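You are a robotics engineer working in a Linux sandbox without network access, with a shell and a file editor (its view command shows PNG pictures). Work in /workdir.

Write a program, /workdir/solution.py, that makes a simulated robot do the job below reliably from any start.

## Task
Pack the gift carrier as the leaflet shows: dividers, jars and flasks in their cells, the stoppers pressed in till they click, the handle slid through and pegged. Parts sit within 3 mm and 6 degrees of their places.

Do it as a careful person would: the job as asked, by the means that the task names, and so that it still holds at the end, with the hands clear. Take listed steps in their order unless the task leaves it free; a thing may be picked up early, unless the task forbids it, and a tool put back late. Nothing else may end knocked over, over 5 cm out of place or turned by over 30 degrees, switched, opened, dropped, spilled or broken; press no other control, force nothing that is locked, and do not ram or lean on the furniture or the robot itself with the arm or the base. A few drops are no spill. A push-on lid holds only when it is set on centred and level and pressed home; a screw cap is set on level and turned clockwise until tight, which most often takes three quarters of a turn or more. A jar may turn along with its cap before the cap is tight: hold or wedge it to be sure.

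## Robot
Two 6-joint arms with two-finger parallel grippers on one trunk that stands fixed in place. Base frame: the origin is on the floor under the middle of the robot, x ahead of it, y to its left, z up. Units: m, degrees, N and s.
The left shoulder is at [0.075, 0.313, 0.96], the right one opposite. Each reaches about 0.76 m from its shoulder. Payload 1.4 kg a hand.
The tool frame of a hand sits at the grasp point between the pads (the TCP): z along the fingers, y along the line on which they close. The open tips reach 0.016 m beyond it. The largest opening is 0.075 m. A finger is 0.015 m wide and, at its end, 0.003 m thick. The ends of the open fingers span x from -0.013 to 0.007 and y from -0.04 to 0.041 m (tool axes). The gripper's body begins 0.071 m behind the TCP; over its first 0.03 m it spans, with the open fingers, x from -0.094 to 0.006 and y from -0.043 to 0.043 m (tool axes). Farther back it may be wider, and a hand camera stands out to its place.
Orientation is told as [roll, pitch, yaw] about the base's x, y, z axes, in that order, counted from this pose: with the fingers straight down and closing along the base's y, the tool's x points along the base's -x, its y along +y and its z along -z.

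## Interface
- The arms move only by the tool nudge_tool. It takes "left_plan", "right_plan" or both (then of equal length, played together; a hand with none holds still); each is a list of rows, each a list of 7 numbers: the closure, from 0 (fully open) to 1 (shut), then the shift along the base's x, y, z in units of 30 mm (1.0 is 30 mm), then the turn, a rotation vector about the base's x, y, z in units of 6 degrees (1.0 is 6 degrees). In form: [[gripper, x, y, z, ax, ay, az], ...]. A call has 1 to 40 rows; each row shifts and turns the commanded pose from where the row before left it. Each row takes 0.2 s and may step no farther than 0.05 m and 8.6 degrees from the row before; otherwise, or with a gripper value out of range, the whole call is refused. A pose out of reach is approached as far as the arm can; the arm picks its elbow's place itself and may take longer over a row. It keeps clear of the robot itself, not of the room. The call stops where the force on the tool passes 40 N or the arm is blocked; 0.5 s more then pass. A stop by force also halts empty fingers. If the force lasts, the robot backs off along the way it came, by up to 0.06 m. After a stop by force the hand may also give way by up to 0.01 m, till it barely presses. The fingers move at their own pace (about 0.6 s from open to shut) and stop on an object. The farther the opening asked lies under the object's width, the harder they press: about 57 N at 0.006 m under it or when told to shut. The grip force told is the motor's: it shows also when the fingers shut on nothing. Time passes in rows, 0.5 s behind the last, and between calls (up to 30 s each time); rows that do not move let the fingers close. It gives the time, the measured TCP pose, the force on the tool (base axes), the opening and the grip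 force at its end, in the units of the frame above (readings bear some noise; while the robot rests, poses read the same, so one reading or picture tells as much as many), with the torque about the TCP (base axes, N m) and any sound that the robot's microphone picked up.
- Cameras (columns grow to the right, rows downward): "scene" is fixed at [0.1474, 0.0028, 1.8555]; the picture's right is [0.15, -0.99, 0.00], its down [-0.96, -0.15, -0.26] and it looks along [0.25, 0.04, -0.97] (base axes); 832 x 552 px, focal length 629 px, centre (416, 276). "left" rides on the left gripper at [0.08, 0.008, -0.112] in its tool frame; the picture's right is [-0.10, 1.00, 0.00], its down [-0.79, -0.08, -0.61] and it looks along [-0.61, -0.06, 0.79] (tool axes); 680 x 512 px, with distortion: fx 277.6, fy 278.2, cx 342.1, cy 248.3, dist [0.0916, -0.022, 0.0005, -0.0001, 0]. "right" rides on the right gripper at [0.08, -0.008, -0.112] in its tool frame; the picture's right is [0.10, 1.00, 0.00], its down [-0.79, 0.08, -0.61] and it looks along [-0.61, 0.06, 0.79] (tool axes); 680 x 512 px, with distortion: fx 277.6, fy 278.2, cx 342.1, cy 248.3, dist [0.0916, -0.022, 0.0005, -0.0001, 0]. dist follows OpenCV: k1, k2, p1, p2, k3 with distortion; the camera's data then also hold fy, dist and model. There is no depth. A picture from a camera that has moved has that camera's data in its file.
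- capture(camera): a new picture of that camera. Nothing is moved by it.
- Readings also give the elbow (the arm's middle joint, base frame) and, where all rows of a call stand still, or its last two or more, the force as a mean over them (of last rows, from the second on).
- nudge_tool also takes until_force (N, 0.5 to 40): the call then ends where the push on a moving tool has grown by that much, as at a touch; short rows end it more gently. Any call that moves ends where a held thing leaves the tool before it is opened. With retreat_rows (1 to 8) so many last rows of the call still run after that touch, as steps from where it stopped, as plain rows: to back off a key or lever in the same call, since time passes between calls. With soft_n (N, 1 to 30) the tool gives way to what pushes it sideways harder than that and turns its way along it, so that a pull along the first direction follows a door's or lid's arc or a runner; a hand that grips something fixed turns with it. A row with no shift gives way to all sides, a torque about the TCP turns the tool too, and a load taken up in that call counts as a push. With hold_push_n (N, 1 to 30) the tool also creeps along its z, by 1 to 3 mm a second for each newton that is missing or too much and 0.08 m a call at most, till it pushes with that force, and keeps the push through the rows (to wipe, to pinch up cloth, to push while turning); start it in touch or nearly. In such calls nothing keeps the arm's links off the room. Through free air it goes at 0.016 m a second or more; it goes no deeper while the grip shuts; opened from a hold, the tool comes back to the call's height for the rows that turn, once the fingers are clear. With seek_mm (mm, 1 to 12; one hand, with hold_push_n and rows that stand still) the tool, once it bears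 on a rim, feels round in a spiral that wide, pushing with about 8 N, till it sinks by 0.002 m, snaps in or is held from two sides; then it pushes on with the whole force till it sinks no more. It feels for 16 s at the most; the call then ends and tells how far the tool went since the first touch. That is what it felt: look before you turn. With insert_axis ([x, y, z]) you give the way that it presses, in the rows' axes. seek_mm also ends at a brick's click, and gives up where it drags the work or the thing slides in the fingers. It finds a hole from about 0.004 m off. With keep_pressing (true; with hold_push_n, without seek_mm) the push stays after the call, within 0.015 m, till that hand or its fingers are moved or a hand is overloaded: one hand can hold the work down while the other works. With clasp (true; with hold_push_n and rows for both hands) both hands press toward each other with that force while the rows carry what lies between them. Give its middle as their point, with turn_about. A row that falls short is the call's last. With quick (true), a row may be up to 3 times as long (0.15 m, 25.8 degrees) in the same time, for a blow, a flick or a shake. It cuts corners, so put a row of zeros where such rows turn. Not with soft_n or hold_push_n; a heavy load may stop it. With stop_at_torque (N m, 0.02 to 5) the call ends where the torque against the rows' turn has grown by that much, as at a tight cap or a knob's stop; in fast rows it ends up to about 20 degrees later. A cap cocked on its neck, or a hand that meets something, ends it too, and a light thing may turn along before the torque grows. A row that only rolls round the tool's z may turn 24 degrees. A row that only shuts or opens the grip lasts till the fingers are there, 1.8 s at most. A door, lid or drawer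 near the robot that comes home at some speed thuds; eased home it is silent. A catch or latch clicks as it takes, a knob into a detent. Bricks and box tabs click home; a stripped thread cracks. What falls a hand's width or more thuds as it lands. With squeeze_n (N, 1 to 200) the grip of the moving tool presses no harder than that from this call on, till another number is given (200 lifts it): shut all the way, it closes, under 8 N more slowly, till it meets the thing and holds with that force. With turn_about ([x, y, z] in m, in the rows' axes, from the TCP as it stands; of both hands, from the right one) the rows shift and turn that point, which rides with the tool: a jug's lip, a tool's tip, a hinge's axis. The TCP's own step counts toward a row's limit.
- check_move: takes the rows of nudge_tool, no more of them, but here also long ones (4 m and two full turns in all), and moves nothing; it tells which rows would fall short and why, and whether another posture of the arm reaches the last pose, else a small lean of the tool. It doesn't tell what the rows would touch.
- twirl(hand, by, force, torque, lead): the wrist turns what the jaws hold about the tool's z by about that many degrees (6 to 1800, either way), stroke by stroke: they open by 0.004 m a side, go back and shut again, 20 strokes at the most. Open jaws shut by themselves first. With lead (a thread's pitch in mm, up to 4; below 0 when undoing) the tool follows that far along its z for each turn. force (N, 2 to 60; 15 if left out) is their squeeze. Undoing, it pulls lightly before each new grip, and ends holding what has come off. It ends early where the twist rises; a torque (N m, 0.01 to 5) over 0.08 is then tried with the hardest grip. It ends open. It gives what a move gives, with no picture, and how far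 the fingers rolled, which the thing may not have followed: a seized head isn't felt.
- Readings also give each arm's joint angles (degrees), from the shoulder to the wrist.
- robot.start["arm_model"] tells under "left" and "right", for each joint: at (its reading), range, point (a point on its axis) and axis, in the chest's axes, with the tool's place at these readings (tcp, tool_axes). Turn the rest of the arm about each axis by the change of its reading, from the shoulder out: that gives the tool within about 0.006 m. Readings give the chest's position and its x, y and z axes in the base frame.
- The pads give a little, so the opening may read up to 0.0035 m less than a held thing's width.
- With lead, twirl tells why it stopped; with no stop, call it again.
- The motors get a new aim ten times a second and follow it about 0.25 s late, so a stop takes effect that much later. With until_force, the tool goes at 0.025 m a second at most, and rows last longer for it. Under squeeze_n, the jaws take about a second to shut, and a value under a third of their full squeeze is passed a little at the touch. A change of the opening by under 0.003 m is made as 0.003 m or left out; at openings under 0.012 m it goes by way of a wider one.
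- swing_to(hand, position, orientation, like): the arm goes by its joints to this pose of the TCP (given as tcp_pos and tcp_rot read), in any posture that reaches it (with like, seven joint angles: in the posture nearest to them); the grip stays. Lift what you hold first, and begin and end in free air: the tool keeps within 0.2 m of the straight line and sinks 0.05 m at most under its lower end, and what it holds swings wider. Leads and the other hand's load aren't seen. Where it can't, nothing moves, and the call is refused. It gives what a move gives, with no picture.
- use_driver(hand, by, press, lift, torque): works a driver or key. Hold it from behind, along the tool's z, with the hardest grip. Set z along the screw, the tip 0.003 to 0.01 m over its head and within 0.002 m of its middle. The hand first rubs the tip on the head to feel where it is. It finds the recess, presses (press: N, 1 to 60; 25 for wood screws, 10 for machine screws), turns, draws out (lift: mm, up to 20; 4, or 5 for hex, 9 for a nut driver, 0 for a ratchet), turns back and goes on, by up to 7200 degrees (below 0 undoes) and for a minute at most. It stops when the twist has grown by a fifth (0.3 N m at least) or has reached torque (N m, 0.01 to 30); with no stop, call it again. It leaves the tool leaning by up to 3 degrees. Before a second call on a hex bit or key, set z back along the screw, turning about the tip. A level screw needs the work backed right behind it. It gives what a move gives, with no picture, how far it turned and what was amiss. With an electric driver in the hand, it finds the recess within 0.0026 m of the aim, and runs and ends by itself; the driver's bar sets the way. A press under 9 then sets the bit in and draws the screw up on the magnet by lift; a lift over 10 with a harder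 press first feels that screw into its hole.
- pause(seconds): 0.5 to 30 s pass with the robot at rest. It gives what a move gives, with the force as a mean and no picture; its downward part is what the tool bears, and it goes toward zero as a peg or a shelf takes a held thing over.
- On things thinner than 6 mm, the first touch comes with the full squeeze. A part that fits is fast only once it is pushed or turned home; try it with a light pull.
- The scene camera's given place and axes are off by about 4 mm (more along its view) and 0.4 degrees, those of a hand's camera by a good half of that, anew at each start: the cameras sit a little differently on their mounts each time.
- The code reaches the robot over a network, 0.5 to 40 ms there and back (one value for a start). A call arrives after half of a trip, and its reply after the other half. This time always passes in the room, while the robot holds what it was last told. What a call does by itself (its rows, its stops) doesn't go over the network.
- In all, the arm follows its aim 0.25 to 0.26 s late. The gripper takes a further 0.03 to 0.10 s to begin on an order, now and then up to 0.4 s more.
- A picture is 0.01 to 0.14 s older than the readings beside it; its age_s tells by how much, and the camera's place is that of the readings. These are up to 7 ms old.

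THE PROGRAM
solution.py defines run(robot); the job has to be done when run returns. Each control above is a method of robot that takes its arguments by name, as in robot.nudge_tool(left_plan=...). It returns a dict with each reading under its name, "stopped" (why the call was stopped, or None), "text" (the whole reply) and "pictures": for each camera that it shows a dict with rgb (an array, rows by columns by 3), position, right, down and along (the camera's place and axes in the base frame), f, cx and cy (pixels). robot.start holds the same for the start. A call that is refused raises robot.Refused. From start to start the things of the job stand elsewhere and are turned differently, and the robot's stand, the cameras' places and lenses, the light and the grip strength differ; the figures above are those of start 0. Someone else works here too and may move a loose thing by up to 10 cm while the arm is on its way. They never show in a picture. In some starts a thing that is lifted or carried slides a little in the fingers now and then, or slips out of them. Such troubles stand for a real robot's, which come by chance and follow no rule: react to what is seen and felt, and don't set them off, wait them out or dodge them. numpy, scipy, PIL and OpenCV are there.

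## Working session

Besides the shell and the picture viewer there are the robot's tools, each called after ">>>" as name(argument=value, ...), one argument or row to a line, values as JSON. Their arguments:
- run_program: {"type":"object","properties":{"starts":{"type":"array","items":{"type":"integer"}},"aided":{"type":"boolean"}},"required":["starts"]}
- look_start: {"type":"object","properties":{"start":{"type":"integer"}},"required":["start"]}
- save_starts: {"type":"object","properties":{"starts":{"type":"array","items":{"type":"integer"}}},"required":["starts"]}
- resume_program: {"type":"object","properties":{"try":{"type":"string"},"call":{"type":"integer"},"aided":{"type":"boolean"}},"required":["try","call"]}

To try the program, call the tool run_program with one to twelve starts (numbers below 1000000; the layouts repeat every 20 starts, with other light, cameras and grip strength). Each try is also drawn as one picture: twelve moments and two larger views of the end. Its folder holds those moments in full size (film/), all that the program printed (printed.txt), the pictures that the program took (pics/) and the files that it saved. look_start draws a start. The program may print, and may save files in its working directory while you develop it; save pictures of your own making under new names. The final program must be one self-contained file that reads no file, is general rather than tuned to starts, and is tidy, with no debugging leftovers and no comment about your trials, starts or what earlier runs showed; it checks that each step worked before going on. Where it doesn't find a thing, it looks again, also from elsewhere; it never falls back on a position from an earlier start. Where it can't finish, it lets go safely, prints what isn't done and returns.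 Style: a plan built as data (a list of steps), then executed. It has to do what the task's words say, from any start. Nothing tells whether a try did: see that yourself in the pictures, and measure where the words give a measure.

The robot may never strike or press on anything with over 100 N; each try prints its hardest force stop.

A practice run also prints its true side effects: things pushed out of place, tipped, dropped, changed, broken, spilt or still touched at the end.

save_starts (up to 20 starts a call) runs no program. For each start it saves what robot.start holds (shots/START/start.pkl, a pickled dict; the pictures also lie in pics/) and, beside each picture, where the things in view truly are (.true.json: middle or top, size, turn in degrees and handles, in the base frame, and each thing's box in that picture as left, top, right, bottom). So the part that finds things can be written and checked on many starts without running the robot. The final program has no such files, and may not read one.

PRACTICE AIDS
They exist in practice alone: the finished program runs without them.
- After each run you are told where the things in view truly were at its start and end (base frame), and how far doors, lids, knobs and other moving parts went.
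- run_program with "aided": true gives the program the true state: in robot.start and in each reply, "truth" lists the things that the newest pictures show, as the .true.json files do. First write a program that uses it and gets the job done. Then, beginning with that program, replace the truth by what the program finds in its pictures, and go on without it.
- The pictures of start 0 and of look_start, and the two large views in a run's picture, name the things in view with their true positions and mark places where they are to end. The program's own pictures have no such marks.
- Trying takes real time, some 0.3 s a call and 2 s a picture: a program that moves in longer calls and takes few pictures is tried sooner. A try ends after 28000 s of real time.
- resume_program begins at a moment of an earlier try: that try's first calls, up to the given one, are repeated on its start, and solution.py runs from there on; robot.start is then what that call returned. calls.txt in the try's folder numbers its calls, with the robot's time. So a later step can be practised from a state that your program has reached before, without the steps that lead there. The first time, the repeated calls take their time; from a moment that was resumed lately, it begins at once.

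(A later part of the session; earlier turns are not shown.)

View /workdir/v/a.png

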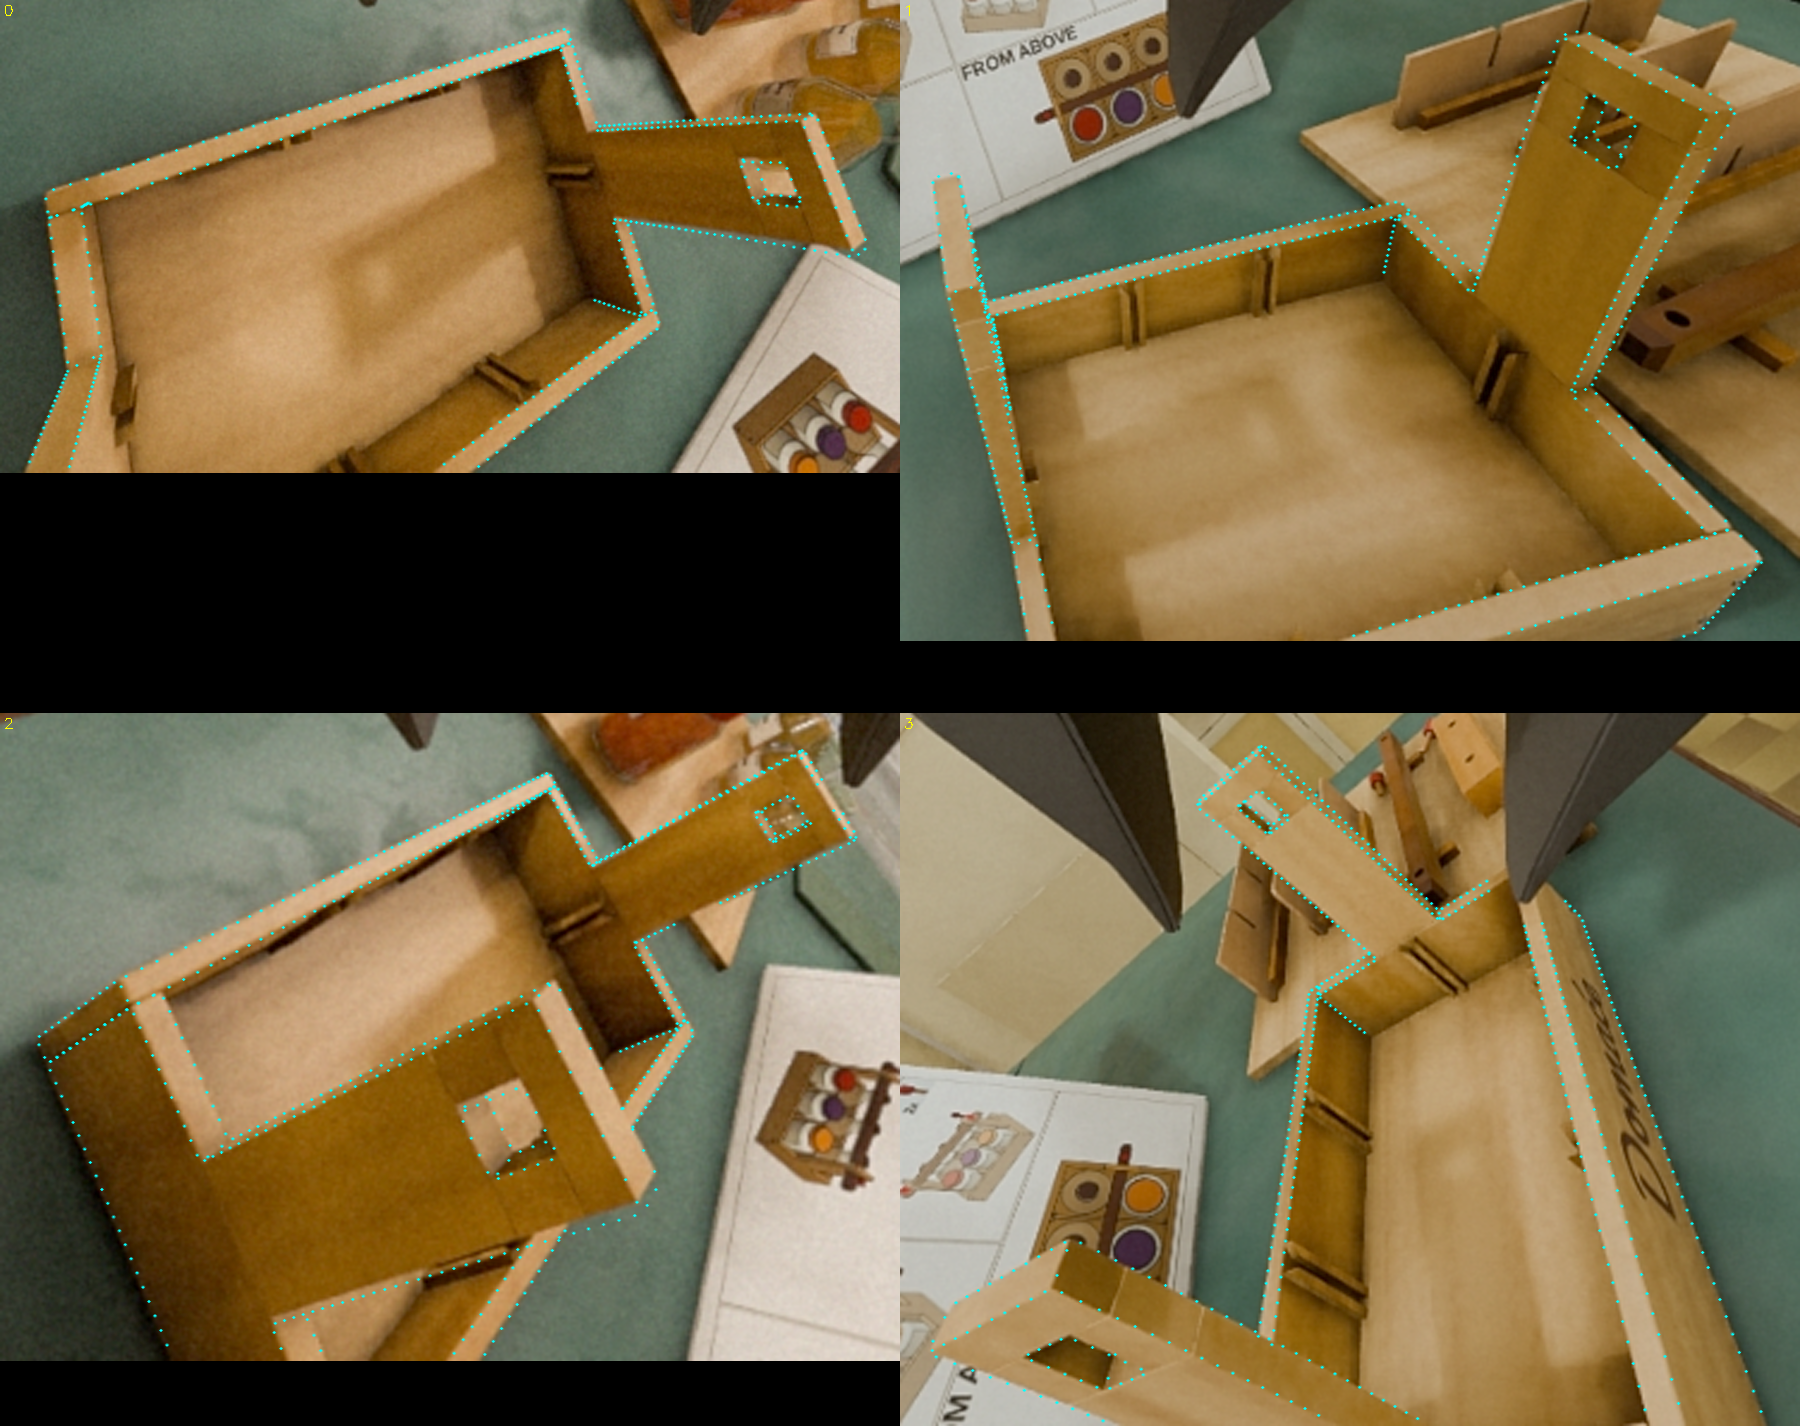

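```bash
cd /workdir && ls -la . src runs && cat build.sh && wc -l src/* && cat src/a_base.py src/b_chain.py
```

```text
.:
total 282284
drwxr-xr-x  9 agent agent      4096 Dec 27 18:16 .
drwxr-xr-x 22 root  root       4096 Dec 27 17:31 ..
drwxr-xr-x  2 agent agent      4096 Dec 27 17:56 __pycache__
-rwxr-xr-x  1 agent agent        53 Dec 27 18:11 build.sh
-rw-r--r--  1 agent agent 100069065 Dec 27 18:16 cal16.pkl
-rw-r--r--  1 agent agent 187806648 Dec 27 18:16 cal16b.pkl
-rw-r--r--  1 agent agent      5219 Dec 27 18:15 dev.py
-rw-r--r--  1 agent agent      3079 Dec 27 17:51 fitkin.py
-rw-r--r--  1 agent agent      3530 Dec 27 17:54 k2.py
-rw-r--r--  1 agent agent       858 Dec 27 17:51 kin.py
-rw-r--r--  1 agent agent      3367 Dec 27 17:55 lib.py
-rw-r--r--  1 agent agent       621 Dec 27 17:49 mont.py
drwxr-xr-x  2 agent agent      4096 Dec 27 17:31 pics
drwxr-xr-x  6 agent agent      4096 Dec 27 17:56 runs
-rw-r--r--  1 agent agent      5279 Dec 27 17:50 sfm.py
-rw-r--r--  1 agent agent    585559 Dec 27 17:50 sfm0.pkl
-rw-r--r--  1 agent agent    457182 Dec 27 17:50 sfm16.pkl
drwxr-xr-x 22 agent agent      4096 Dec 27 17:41 shots
-rw-r--r--  1 agent agent     28684 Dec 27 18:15 sol.py
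-rw-r--r--  1 agent agent      2543 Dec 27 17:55 solution.py
drwxr-xr-x  2 agent agent      4096 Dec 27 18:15 src
drwxr-xr-x  3 agent agent      4096 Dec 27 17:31 start0
-rw-r--r--  1 agent agent       969 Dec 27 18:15 t1.py
-rw-r--r--  1 agent agent       371 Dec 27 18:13 t2.py
-rw-r--r--  1 agent agent      2105 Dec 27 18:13 t3.py
-rw-r--r--  1 agent agent      1149 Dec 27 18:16 t4.py
drwxr-xr-x  2 agent agent      4096 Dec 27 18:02 v

runs:
total 24
drwxr-xr-x 6 agent agent 4096 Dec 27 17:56 .
drwxr-xr-x 9 agent agent 4096 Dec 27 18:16 ..
drwxr-xr-x 4 agent agent 4096 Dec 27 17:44 002_start0
drwxr-xr-x 4 agent agent 4096 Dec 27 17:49 003_start0
drwxr-xr-x 4 agent agent 4096 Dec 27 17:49 003_start16
drwxr-xr-x 4 agent agent 4096 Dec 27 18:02 004_start16

src:
total 48
drwxr-xr-x 2 agent agent 4096 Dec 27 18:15 .
drwxr-xr-x 9 agent agent 4096 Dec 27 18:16 ..
-rw-r--r-- 1 agent agent 2344 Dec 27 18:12 a_base.py
-rw-r--r-- 1 agent agent 5506 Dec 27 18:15 b_chain.py
-rw-r--r-- 1 agent agent 2236 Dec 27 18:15 c_view.py
-rw-r--r-- 1 agent agent 6116 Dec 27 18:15 d_shape.py
-rw-r--r-- 1 agent agent 5357 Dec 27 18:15 f_fit.py
-rw-r--r-- 1 agent agent 7125 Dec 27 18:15 g_calib.py
#!/bin/bash
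cd /workdir; cat src/[a-z]_*.py > sol.py
   90 src/a_base.py
  118 src/b_chain.py
   46 src/c_view.py
  124 src/d_shape.py
   99 src/f_fit.py
  129 src/g_calib.py
  606 total
"""Packs the gift carrier as its leaflet shows.

The arms read their poses some degrees off, so the program first calibrates them from their own
cameras. It then finds every part by matching its outline in several pictures, and works through
PLAN. Lengths are in metres and angles in radians; poses are 4x4 matrices in the base frame.
"""
import itertools

import cv2
import numpy as np
from scipy import sparse
from scipy.sparse.csgraph import connected_components
from scipy.spatial.transform import Rotation

MM = 0.001
DEG = np.pi / 180
EX, EY, EZ = np.eye(3)
DOWN = np.diag([-1.0, 1.0, -1.0])
SIDES = {"left": 1, "right": -1}
TABLE = 0.760
BOARD = 0.770


class Trouble(Exception):
    """An action did not work out; the step that it belongs to may be tried again."""


# ---------------------------------------------------------------- geometry

def norm(v):
    return np.linalg.norm(v, axis=-1)


def unit(v):
    v = np.asarray(v, float)
    return v / (norm(v)[..., None] + 1e-12)


def wrap(angle):
    return (angle + np.pi) % (2 * np.pi) - np.pi


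def turn(vector):
    return Rotation.from_rotvec(vector).as_matrix()


def pose(R=np.eye(3), p=(0, 0, 0)):
    R, p = np.asarray(R, float), np.asarray(p, float)
    T = np.zeros(np.broadcast_shapes(R.shape[:-2], p.shape[:-1]) + (4, 4))
    T[..., :3, :3], T[..., :3, 3], T[..., 3, 3] = R, p, 1
    return T


def inverse(T):
    R = np.swapaxes(T[..., :3, :3], -1, -2)
    return pose(R, -(R @ T[..., :3, 3:])[..., 0])


def carry(T, points):
    """The points of a body that has pose T, or each of a stack of poses."""
    return points @ np.swapaxes(T[..., :3, :3], -1, -2) + T[..., None, :3, 3]


def moved(T, shift):
    return pose(T[..., :3, :3], T[..., :3, 3] + shift)


def step_to(A, B):
    """The shift and the turn, in base axes, that lead from pose A to pose B."""
    spin = Rotation.from_matrix(B[..., :3, :3] @ np.swapaxes(A[..., :3, :3], -1, -2))
    return np.concatenate([B[..., :3, 3] - A[..., :3, 3], spin.as_rotvec()], -1)


def stepped(T, step):
    return pose(turn(step[..., 3:]) @ T[..., :3, :3], T[..., :3, 3] + step[..., :3])


def angle_between(a, b):
    return np.arccos(np.clip(np.sum(unit(a) * unit(b), -1), -1, 1))


def heading(v):
    return np.arctan2(v[..., 1], v[..., 0])


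def squared_up(R):
    U, _, V = np.linalg.svd(R)
    return U @ V


# ---------------------------------------------------------------- kinematics

class Chain:
    """Kinematics of one arm, with the errors of its readings.

    Its six angles are the yaw, three pitches, the wrist's swing and the tool's roll. `errors` holds
    the joints' offsets, their sag under the arm's weight, the camera's seat and the arm's stand, six
    numbers each.
    """

    def __init__(self, start, side):
        model = start["arm_model"][side]
        chest = np.array(start["chest axes"]).T
        real = [0, 1, 3, 4, 5, 6]
        points = np.array(model["point"])[real] @ chest.T + start["chest position"]
        axes = unit(np.array(model["axis"])[real] @ chest.T)
        tool = pose(squared_up(chest @ np.array(model["tool_axes"]).T), chest @ model["tcp"] + start["chest position"])
        wrist = points[4] + axes[4] * ((points[5] - points[4]) @ axes[4])
        self.base = np.array([points[0, 0], points[0, 1], points[1, 2]])
        self.links = norm(np.diff([self.base, *points[1:4], wrist], axis=0))
        self.wrist = carry(inverse(tool), wrist[None])[0]
        here = self.angles(tool)
        sign = np.sign(np.sum(self.frames(here)[2] * axes, axis=1))
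        travel = (np.array(model["range"]) - np.array(model["at"])[:, None])[real] * DEG
        ends = here[:, None] + sign[:, None] * travel
        self.low, self.high = ends.min(axis=1), ends.max(axis=1)
        self.low[2] = 8 * DEG
        look = Rotation.from_euler("xyz", [-37.73, 0, 90 + 5.6 * SIDES[side]], degrees=True)
        self.given_mount = pose(look.as_matrix(), [0.0797, 0.0078 * SIDES[side], -0.112])
        self.errors = np.zeros(24)

    def angles(self, T):
        """Joint angles for a tool pose, or for a stack of them; NaN where the arm is too short."""
        R = T[..., :3, :3]
        w = T[..., :3, 3] + R @ self.wrist - self.base
        yaw = heading(w)
        out = np.stack([np.cos(yaw), np.sin(yaw), 0 * yaw], -1)
        z = R[..., 2]
        dip = np.arctan2(-z[..., 2], np.sum(z * out, -1))
        swing = np.arcsin(np.clip(np.sum(z * np.cross(EZ, out), -1), -1, 1))
        across = np.sin(dip)[..., None] * out + np.cos(dip)[..., None] * EZ
        roll = np.arctan2(np.sum(across * R[..., 1], -1), -np.sum(across * R[..., 0], -1))
        l0, l1, l2, l3 = self.links
        r = norm(w[..., :2]) - l0 - l3 * np.cos(dip)
        h = -w[..., 2] - l3 * np.sin(dip)
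        with np.errstate(invalid="ignore"):
            elbow = np.arccos((r * r + h * h - l1 * l1 - l2 * l2) / (2 * l1 * l2))
        shoulder = np.arctan2(h, r) - np.arctan2(l2 * np.sin(elbow), l1 + l2 * np.cos(elbow))
        return np.stack([yaw, shoulder, elbow, wrap(dip - shoulder - elbow), swing, roll], -1)

    def frames(self, q):
        """The tool's pose, and a point and the axis of each joint."""
        cos, sin = np.cos(q)[..., None], np.sin(q)[..., None]
        out = cos[..., 0, :] * EX + sin[..., 0, :] * EY
        side = np.cross(EZ, out)
        points, dip = [self.base + 0 * out], 0 * q[..., :1]
        for k, length in enumerate(self.links):
            dip = dip + (q[..., k:k + 1] if k else 0)
            ahead = np.cos(dip) * out - np.sin(dip) * EZ
            points.append(points[-1] + length * ahead)
        across = np.sin(dip) * out + np.cos(dip) * EZ
        z = cos[..., 4, :] * ahead + sin[..., 4, :] * side
        y = cos[..., 4, :] * side - sin[..., 4, :] * ahead
        R = np.stack([sin[..., 5, :] * y - cos[..., 5, :] * across, sin[..., 5, :] * across + cos[..., 5, :] * y, z], -1)
        axes = np.stack([EZ + 0 * out, side, side, side, across, z], -2)
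        return pose(R, points[-1] - R @ self.wrist), np.stack(points + points[-1:], -2), axes

    def tool(self, q):
        return self.frames(q)[0]

    def weight(self, q):
        """The torque of the arm's own weight on each joint."""
        tool, points, axes = self.frames(q)
        p = np.moveaxis(points, -2, 0)
        middles = [(p[1] + p[2]) / 2, (p[2] + p[3]) / 2, p[3], p[4], p[4] + 0.06 * tool[..., :3, 2]]
        torque = np.zeros(q.shape)
        for link, (middle, mass) in enumerate(zip(middles, (1.5, 1.0, 0.5, 0.4, 0.7))):
            about = np.sum(np.cross(middle[..., None, :] - points, -9.81 * mass * EZ) * axes, -1)
            torque[..., :link + 2] += about[..., :link + 2]
        return torque

    def slip(self, q):
        """How far the joints truly lie from their readings."""
        return self.errors[:6] + self.errors[6:12] * self.weight(q)

    def true_angles(self, read):
        q = self.angles(read)
        return q + self.slip(q)

    def as_read(self, q):
        """The tool pose that is read when the joints truly stand at q."""
        return self.tool(q - self.slip(q - self.errors[:6]))

    def slack(self, q):
        """How far the joints are from their ends; negative out of reach."""
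        q = q - self.errors[:6]
        return np.nan_to_num(np.minimum(q - self.low, self.high - q).min(axis=-1), nan=-1)

    @property
    def mount(self):
        return stepped(self.given_mount, self.errors[12:18])

    @property
    def stand(self):
        return stepped(np.eye(4), self.errors[18:])

    def solve(self, T):
        """True joint angles for a true tool pose."""
        return self.angles(inverse(self.stand) @ T)

    def place(self, q):
        """The true tool pose at true joint angles."""
        return self.stand @ self.tool(q)

    def camera(self, read):
        return self.place(self.true_angles(read)) @ self.mount
```

```bash
cd /workdir && cat src/c_view.py src/d_shape.py src/f_fit.py
```

```text
# ---------------------------------------------------------------- pictures

class View:
    """A picture, with the best known pose of its camera."""

    def __init__(self, name, picture, read=None, opening=0.0):
        self.name, self.read, self.opening = name, read, opening
        self.rgb = np.ascontiguousarray(picture["rgb"])
        self.focal = np.array([picture["f"], picture.get("fy", picture["f"])])
        self.centre = np.array([picture["cx"], picture["cy"]])
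        self.dist = np.array(picture.get("dist", np.zeros(5)), float)
        axes = squared_up(np.stack([picture["right"], picture["down"], picture["along"]], 1))
        self.T = pose(axes, picture["position"])
        self.size = np.array(self.rgb.shape[1::-1])
        self.free = np.ones(self.rgb.shape[:2], np.uint8)
        self.robot = Solids()
        self.cache = {}

    def project(self, points):
        """Pixels of points in the base frame; far outside for what the camera cannot see."""
        local = (points - self.T[:3, 3]) @ self.T[:3, :3]
        depth = np.maximum(local[..., 2], 1e-6)
        x, y = local[..., 0] / depth, local[..., 1] / depth
        r2 = np.minimum(x * x + y * y, 3.0)
        k1, k2, p1, p2, k3 = self.dist
        gain = 1 + r2 * (k1 + r2 * (k2 + r2 * k3))
        u = x * gain + 2 * p1 * x * y + p2 * (r2 + 2 * x * x)
        v = y * gain + 2 * p2 * x * y + p1 * (r2 + 2 * y * y)
        return np.clip(np.stack([u, v], -1) * self.focal + self.centre, -2e4, 2e4)

    def normalised(self, pixels):
        K = np.array([[self.focal[0], 0, self.centre[0]], [0, self.focal[1], self.centre[1]], [0, 0, 1]])
        return cv2.undistortPointsIter(np.float64(pixels)[:, None], K, self.dist, None, None, (3, 30, 1e-8))[:, 0]

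    def rays(self, normalised):
        return unit(np.c_[normalised, np.ones(len(normalised))] @ self.T[:3, :3].T)


def sample(image, pixels):
    """Values of an image at an array of pixels; 0 outside."""
    flat = pixels.reshape(-1, 2).astype(np.float32)
    padded = np.resize(flat, (len(flat) // 1024 + 1, 1024, 2))
    values = cv2.remap(image, padded, None, cv2.INTER_LINEAR)
    return values.reshape(-1, *image.shape[2:])[:len(flat)].reshape(pixels.shape[:-1] + image.shape[2:])


# ---------------------------------------------------------------- shapes

class Solids:
    """Boxes and upright cylinders, each with a pose and half sizes, for questions of room and sight."""

    def __init__(self, poses=(), halves=(), round_=()):
        self.poses = np.reshape(poses, (-1, 4, 4))
        self.halves = np.reshape(halves, (-1, 3))
        self.round = np.array(round_, bool)

    def __add__(self, other):
        return Solids(np.r_[self.poses, other.poses], np.r_[self.halves, other.halves], np.r_[self.round, other.round])

    def at(self, T):
        return Solids(T @ self.poses, self.halves, self.round)

    def distance(self, points):
        """From each point to the nearest solid; negative inside."""
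        flat = points.reshape(-1, 3).astype(np.float32)
        least = np.full(len(flat), 1.0, np.float32)
        for T, half, is_round in zip(self.poses.astype(np.float32), self.halves.astype(np.float32), self.round):
            local = T[:3, :3].T @ (flat - T[:3, 3]).T
            if is_round:
                out = np.array([np.hypot(local[0], local[1]) - half[0], np.abs(local[2]) - half[2]])
            else:
                out = np.abs(local) - half[:, None]
            gap = np.sqrt(np.sum(np.maximum(out, 0) ** 2, axis=0)) + np.minimum(out.max(axis=0), 0)
            np.minimum(least, gap, out=least)
        return least.reshape(points.shape[:-1])

    def hides(self, points, eye, inset=0.6 * MM):
        """Whether a solid stands between the eye and each point."""
        start = carry(inverse(self.poses), points)
        way = carry(inverse(self.poses), eye[None]) - start + 1e-12
        half = (self.halves - inset)[:, None]
        low, high = (-half - start) / way, (half - start) / way
        enter, leave = np.minimum(low, high), np.maximum(low, high)
        a = np.sum(way[..., :2] ** 2, -1)
        b = np.sum(way[..., :2] * start[..., :2], -1)
        root = np.sqrt(np.maximum(b * b - a * (np.sum(start[..., :2] ** 2, -1) - half[..., 0] ** 2), 0))
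        enter[self.round, :, :2] = ((-b - root) / a)[self.round, :, None]
        leave[self.round, :, :2] = ((-b + root) / a)[self.round, :, None]
        return (np.maximum(enter.max(axis=-1), 0) < np.minimum(leave.min(axis=-1), 1)).any(axis=0)


def box(x, y, z):
    """A box from its spans in millimetres."""
    spans = np.sort(np.array([x, y, z], float), axis=1) * MM
    return Solids([pose(p=spans.mean(axis=1))], [np.diff(spans)[:, 0] / 2], [False])


def drum(radius, low, high):
    return Solids([pose(p=[0, 0, (low + high) / 2 * MM])], np.array([radius, radius, (high - low) / 2]) * MM, [True])


def prism(corners, axis, span, hollow=False, sides=True):
    """The edges of a polygon swept along an axis, in millimetres: both ends and the normals of both faces."""
    corners = np.array(corners, float)
    flat = np.insert(corners, axis, 0, axis=1)
    along = np.eye(3)[axis]
    ahead = np.roll(flat, -1, axis=0)
    way = np.sign(np.cross(flat, ahead).sum(axis=0) @ along) * (-1 if hollow else 1)
    out = unit(np.cross(ahead - flat, along)) * way
    low, high = sorted(span)
    edges = [np.stack([flat + along * at, ahead + along * at, out, along * face + 0 * out], 1) for at, face in ((low, -1), (high, 1))]
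    if sides:
        edges.append(np.stack([flat + along * low, flat + along * high, out, np.roll(out, 1, axis=0)], 1))
    return np.concatenate(edges)


def oblong(a, b):
    return [(a[0], b[0]), (a[1], b[0]), (a[1], b[1]), (a[0], b[1])]


def mirrored(half):
    """A polygon from its half at positive first coordinates."""
    return list(half) + [(-a, b) for a, b in reversed(half)]


def circle(radius, count, centre=(0, 0)):
    angles = np.arange(count) * 2 * np.pi / count
    return np.c_[np.cos(angles), np.sin(angles)] * radius + centre


class Shape:
    """A rigid thing: its solids, its sharp edges and the flanks of what is round about its z axis.

    `rims` are (radius, height, face) with face 1 for a rim seen from above and -1 from below; `flanks` are
    pairs of (radius, height). All are given in millimetres.
    """

    def __init__(self, solids, edges=(), rims=(), flanks=(), spacing=3.0):
        self.solids = sum(solids, Solids())
        rows = []
        for a, b, *normals in np.concatenate(edges) if len(edges) else ():
            count = max(1, round(norm(b - a) / spacing))
            rows += [[(a + (b - a) * (k + 0.5) / count) * MM, unit(b - a), *normals] for k in range(count)]
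        for radius, height, face in rims:
            for x, y in circle(1, max(10, round(6.3 * radius / spacing))):
                rows.append([np.array([x * radius, y * radius, height]) * MM, (-y, x, 0), (x, y, 0), EZ * face])
        self.marks = np.array(rows, float).reshape(-1, 4, 3)
        rows = []
        for a, b in np.array(flanks, float).reshape(-1, 2, 2):
            count = max(1, round(norm(b - a) / spacing))
            rows += [[*(a + (b - a) * (k + 0.5) / count) * MM, *unit(b - a)] for k in range(count)]
        self.flanks = np.array(rows).reshape(-1, 4)

    def outline(self, eye):
        """Points and tangents of the edges, and which face an eye, or each of a stack of eyes, in the own frame."""
        eye = eye[..., None, :]
        sight = eye - self.marks[:, 0]
        facing = np.maximum(np.sum(sight * self.marks[:, 2], -1), np.sum(sight * self.marks[:, 3], -1)) > 0
        points, tangents, seen = [self.marks[:, 0] + 0 * eye], [self.marks[:, 1] + 0 * eye], [facing]
        radius, height, outward, upward = self.flanks.T
        cosine = (radius + outward / upward * (eye[..., 2] - height)) / (norm(eye[..., :2]) + 1e-9)
        for way in (-1, 1):
            angle = heading(eye) + way * np.arccos(np.clip(cosine, -1, 1))
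            radial = np.stack([np.cos(angle), np.sin(angle), 0 * angle], -1)
            points.append(radial * radius[:, None] + height[:, None] * EZ)
            tangents.append(radial * outward[:, None] + upward[:, None] * EZ)
            seen.append(np.abs(cosine) < 0.95)
        return np.concatenate(points, -2), np.concatenate(tangents, -2), np.concatenate(seen, -1)


# ---------------------------------------------------------------- matching outlines

def lab_image(view):
    if "lab" not in view.cache:
        smooth = cv2.GaussianBlur(view.rgb.astype(np.float32) / 255, (0, 0), 0.6)
        view.cache["lab"] = cv2.cvtColor(smooth, cv2.COLOR_RGB2Lab)
    return view.cache["lab"]


def in_sight(view, points, others):
    """Which points the view shows, with the robot and the solids `others` in the way."""
    seen = sample(view.free, np.round(view.project(points))) > 0
    if seen.any():
        seen[seen] = ~(others + view.robot).hides(points[seen], view.T[:3, 3])
    return seen


def edge_peaks(view, pixels, normals, reach):
    """The five strongest edges across each outline point: their offsets in pixels and strengths from 0 to 1."""
    offsets = np.arange(-reach - 1.5, reach + 1.6, 0.5)
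    line = pixels[:, None] + normals[:, None] * offsets[:, None]
    aside = (normals[:, ::-1] * [-1.3, 1.3])[:, None]
    profile = sum(sample(lab_image(view), line + k * aside) for k in (-1, 0, 1)) / 3
    slope = norm(profile[:, 2:] - profile[:, :-2])
    before, middle, after = slope[:, :-2], slope[:, 1:-1], slope[:, 2:]
    peak = (middle > before) & (middle >= after) & (sample(view.free, np.round(line[:, 2:-2])) > 0)
    where = offsets[2:-2] + 0.25 * (before - after) / np.minimum(before - 2 * middle + after, -1e-6) * peak
    strength = peak * middle ** 2 / (middle ** 2 + 2.5 ** 2)
    best = np.argsort(-strength, axis=1)[:, :5]
    return np.take_along_axis(where, best, 1), np.take_along_axis(strength, best, 1)


def outline_terms(shape, T, view, others, reach):
    """How each seen outline point moves across its edge with the pose, and the edges found near it."""
    points, tangents, seen = shape.outline(carry(inverse(T), view.T[None, :3, 3])[0])
    points, tangents = carry(T, points[seen]), tangents[seen] @ T[:3, :3].T
    seen = in_sight(view, points, others + shape.solids.at(T))
    seen &= np.abs(np.sum(unit(points - view.T[:3, 3]) * tangents, -1)) < 0.97
    points, tangents = points[seen], tangents[seen]
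    pixels = view.project(points)
    normals = unit(view.project(points + 1e-4 * tangents) - pixels)[:, ::-1] * [-1, 1]
    by_shift = np.stack([np.sum((view.project(points + 1e-5 * axis) - pixels) * normals, -1) for axis in np.eye(3)], 1) / 1e-5
    motion = np.c_[by_shift, np.cross(points - T[:3, 3], by_shift)]
    return motion, *edge_peaks(view, pixels, normals, reach)


class Match:
    """A pose, the share of its outline that lies on edges, the count of outline points and the pose's covariance."""

    def __init__(self, T, score=0.0, count=0, covariance=np.eye(6)):
        self.T, self.score, self.count, self.covariance = T, score, count, covariance


def freedom(shift, spin, R=np.eye(3)):
    """The ways in which a pose may be off: spreads in millimetres and degrees along and about the axes of R."""
    spreads = np.r_[np.broadcast_to(shift, 3) * MM, np.broadcast_to(spin, 3) * DEG]
    return (np.kron(np.eye(2), R) * spreads)[:, spreads > 0]


def fit(shape, T, views, ways, others=Solids(), reaches=(8, 3), seeds=400):
    """The pose near T at which the shape's outline lies best on the edges in the views."""
    start, total = T, np.zeros(ways.shape[1])
    draw = np.random.default_rng(0)
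    for round_, reach in enumerate(reaches):
        terms = [outline_terms(shape, T, view, others, reach) for view in views]
        motion, where, strength = (np.concatenate(part) for part in zip(*terms))
        if len(motion) < 8:
            return Match(start)
        motion = motion @ ways
        share = min(0.5, 100 / len(motion))

        def agreement(changes, blur):
            miss = where - (changes @ motion.T)[..., None]
            return miss, strength * np.exp(-0.5 * (miss / blur) ** 2)

        def merit(changes, blur):
            return 2 * share * agreement(changes, blur)[1].max(axis=-1).sum(axis=-1) - 0.5 * np.sum((total + changes) ** 2, -1)

        changes = np.zeros((1, len(total)))
        if reach > 3:
            grid = np.arange(-2 * reach, 2 * reach + 1) / 2
            table = (strength[:, None] * np.exp(-0.5 * ((where[:, None] - grid[:, None]) / 1.3) ** 2)).max(axis=-1)
            table[:, [0, -1]] = table.mean()
            drawn = draw.normal(size=(seeds, len(total))) * draw.uniform(0.2, 1.3, (seeds, 1)) / (1 + 2 * round_)
            cells = np.clip(np.round(2 * (drawn @ motion.T + reach)), 0, len(grid) - 1).astype(int)
            changes = np.r_[changes, drawn[np.argsort(-table[np.arange(len(table)), cells].sum(axis=1))[:5]]]
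        for blur in (2.0, 1.5, 1.2, 1.0, 1.0) if reach > 3 else (1.2, 1.0, 0.8, 0.8, 0.8):
            miss, weights = agreement(changes, blur)
            pull = np.sum(weights ** 2 * miss, -1) / (np.sum(weights ** 2, -1) + 1e-12)
            weighted = motion.T * (2 * share / blur ** 2 * weights.max(axis=-1))[:, None]
            H = weighted @ motion + np.eye(len(total))
            changes = changes + np.linalg.solve(H, weighted @ pull[..., None] - (total + changes)[..., None])[..., 0]
        best = np.argmax(merit(changes, blur))
        score = agreement(changes[best], 1.0)[1].max(axis=-1).mean()
        total = total + changes[best]
        T = stepped(start, ways @ total)
    return Match(T, score, len(motion), ways @ np.linalg.inv(H[best]) @ ways.T)
```

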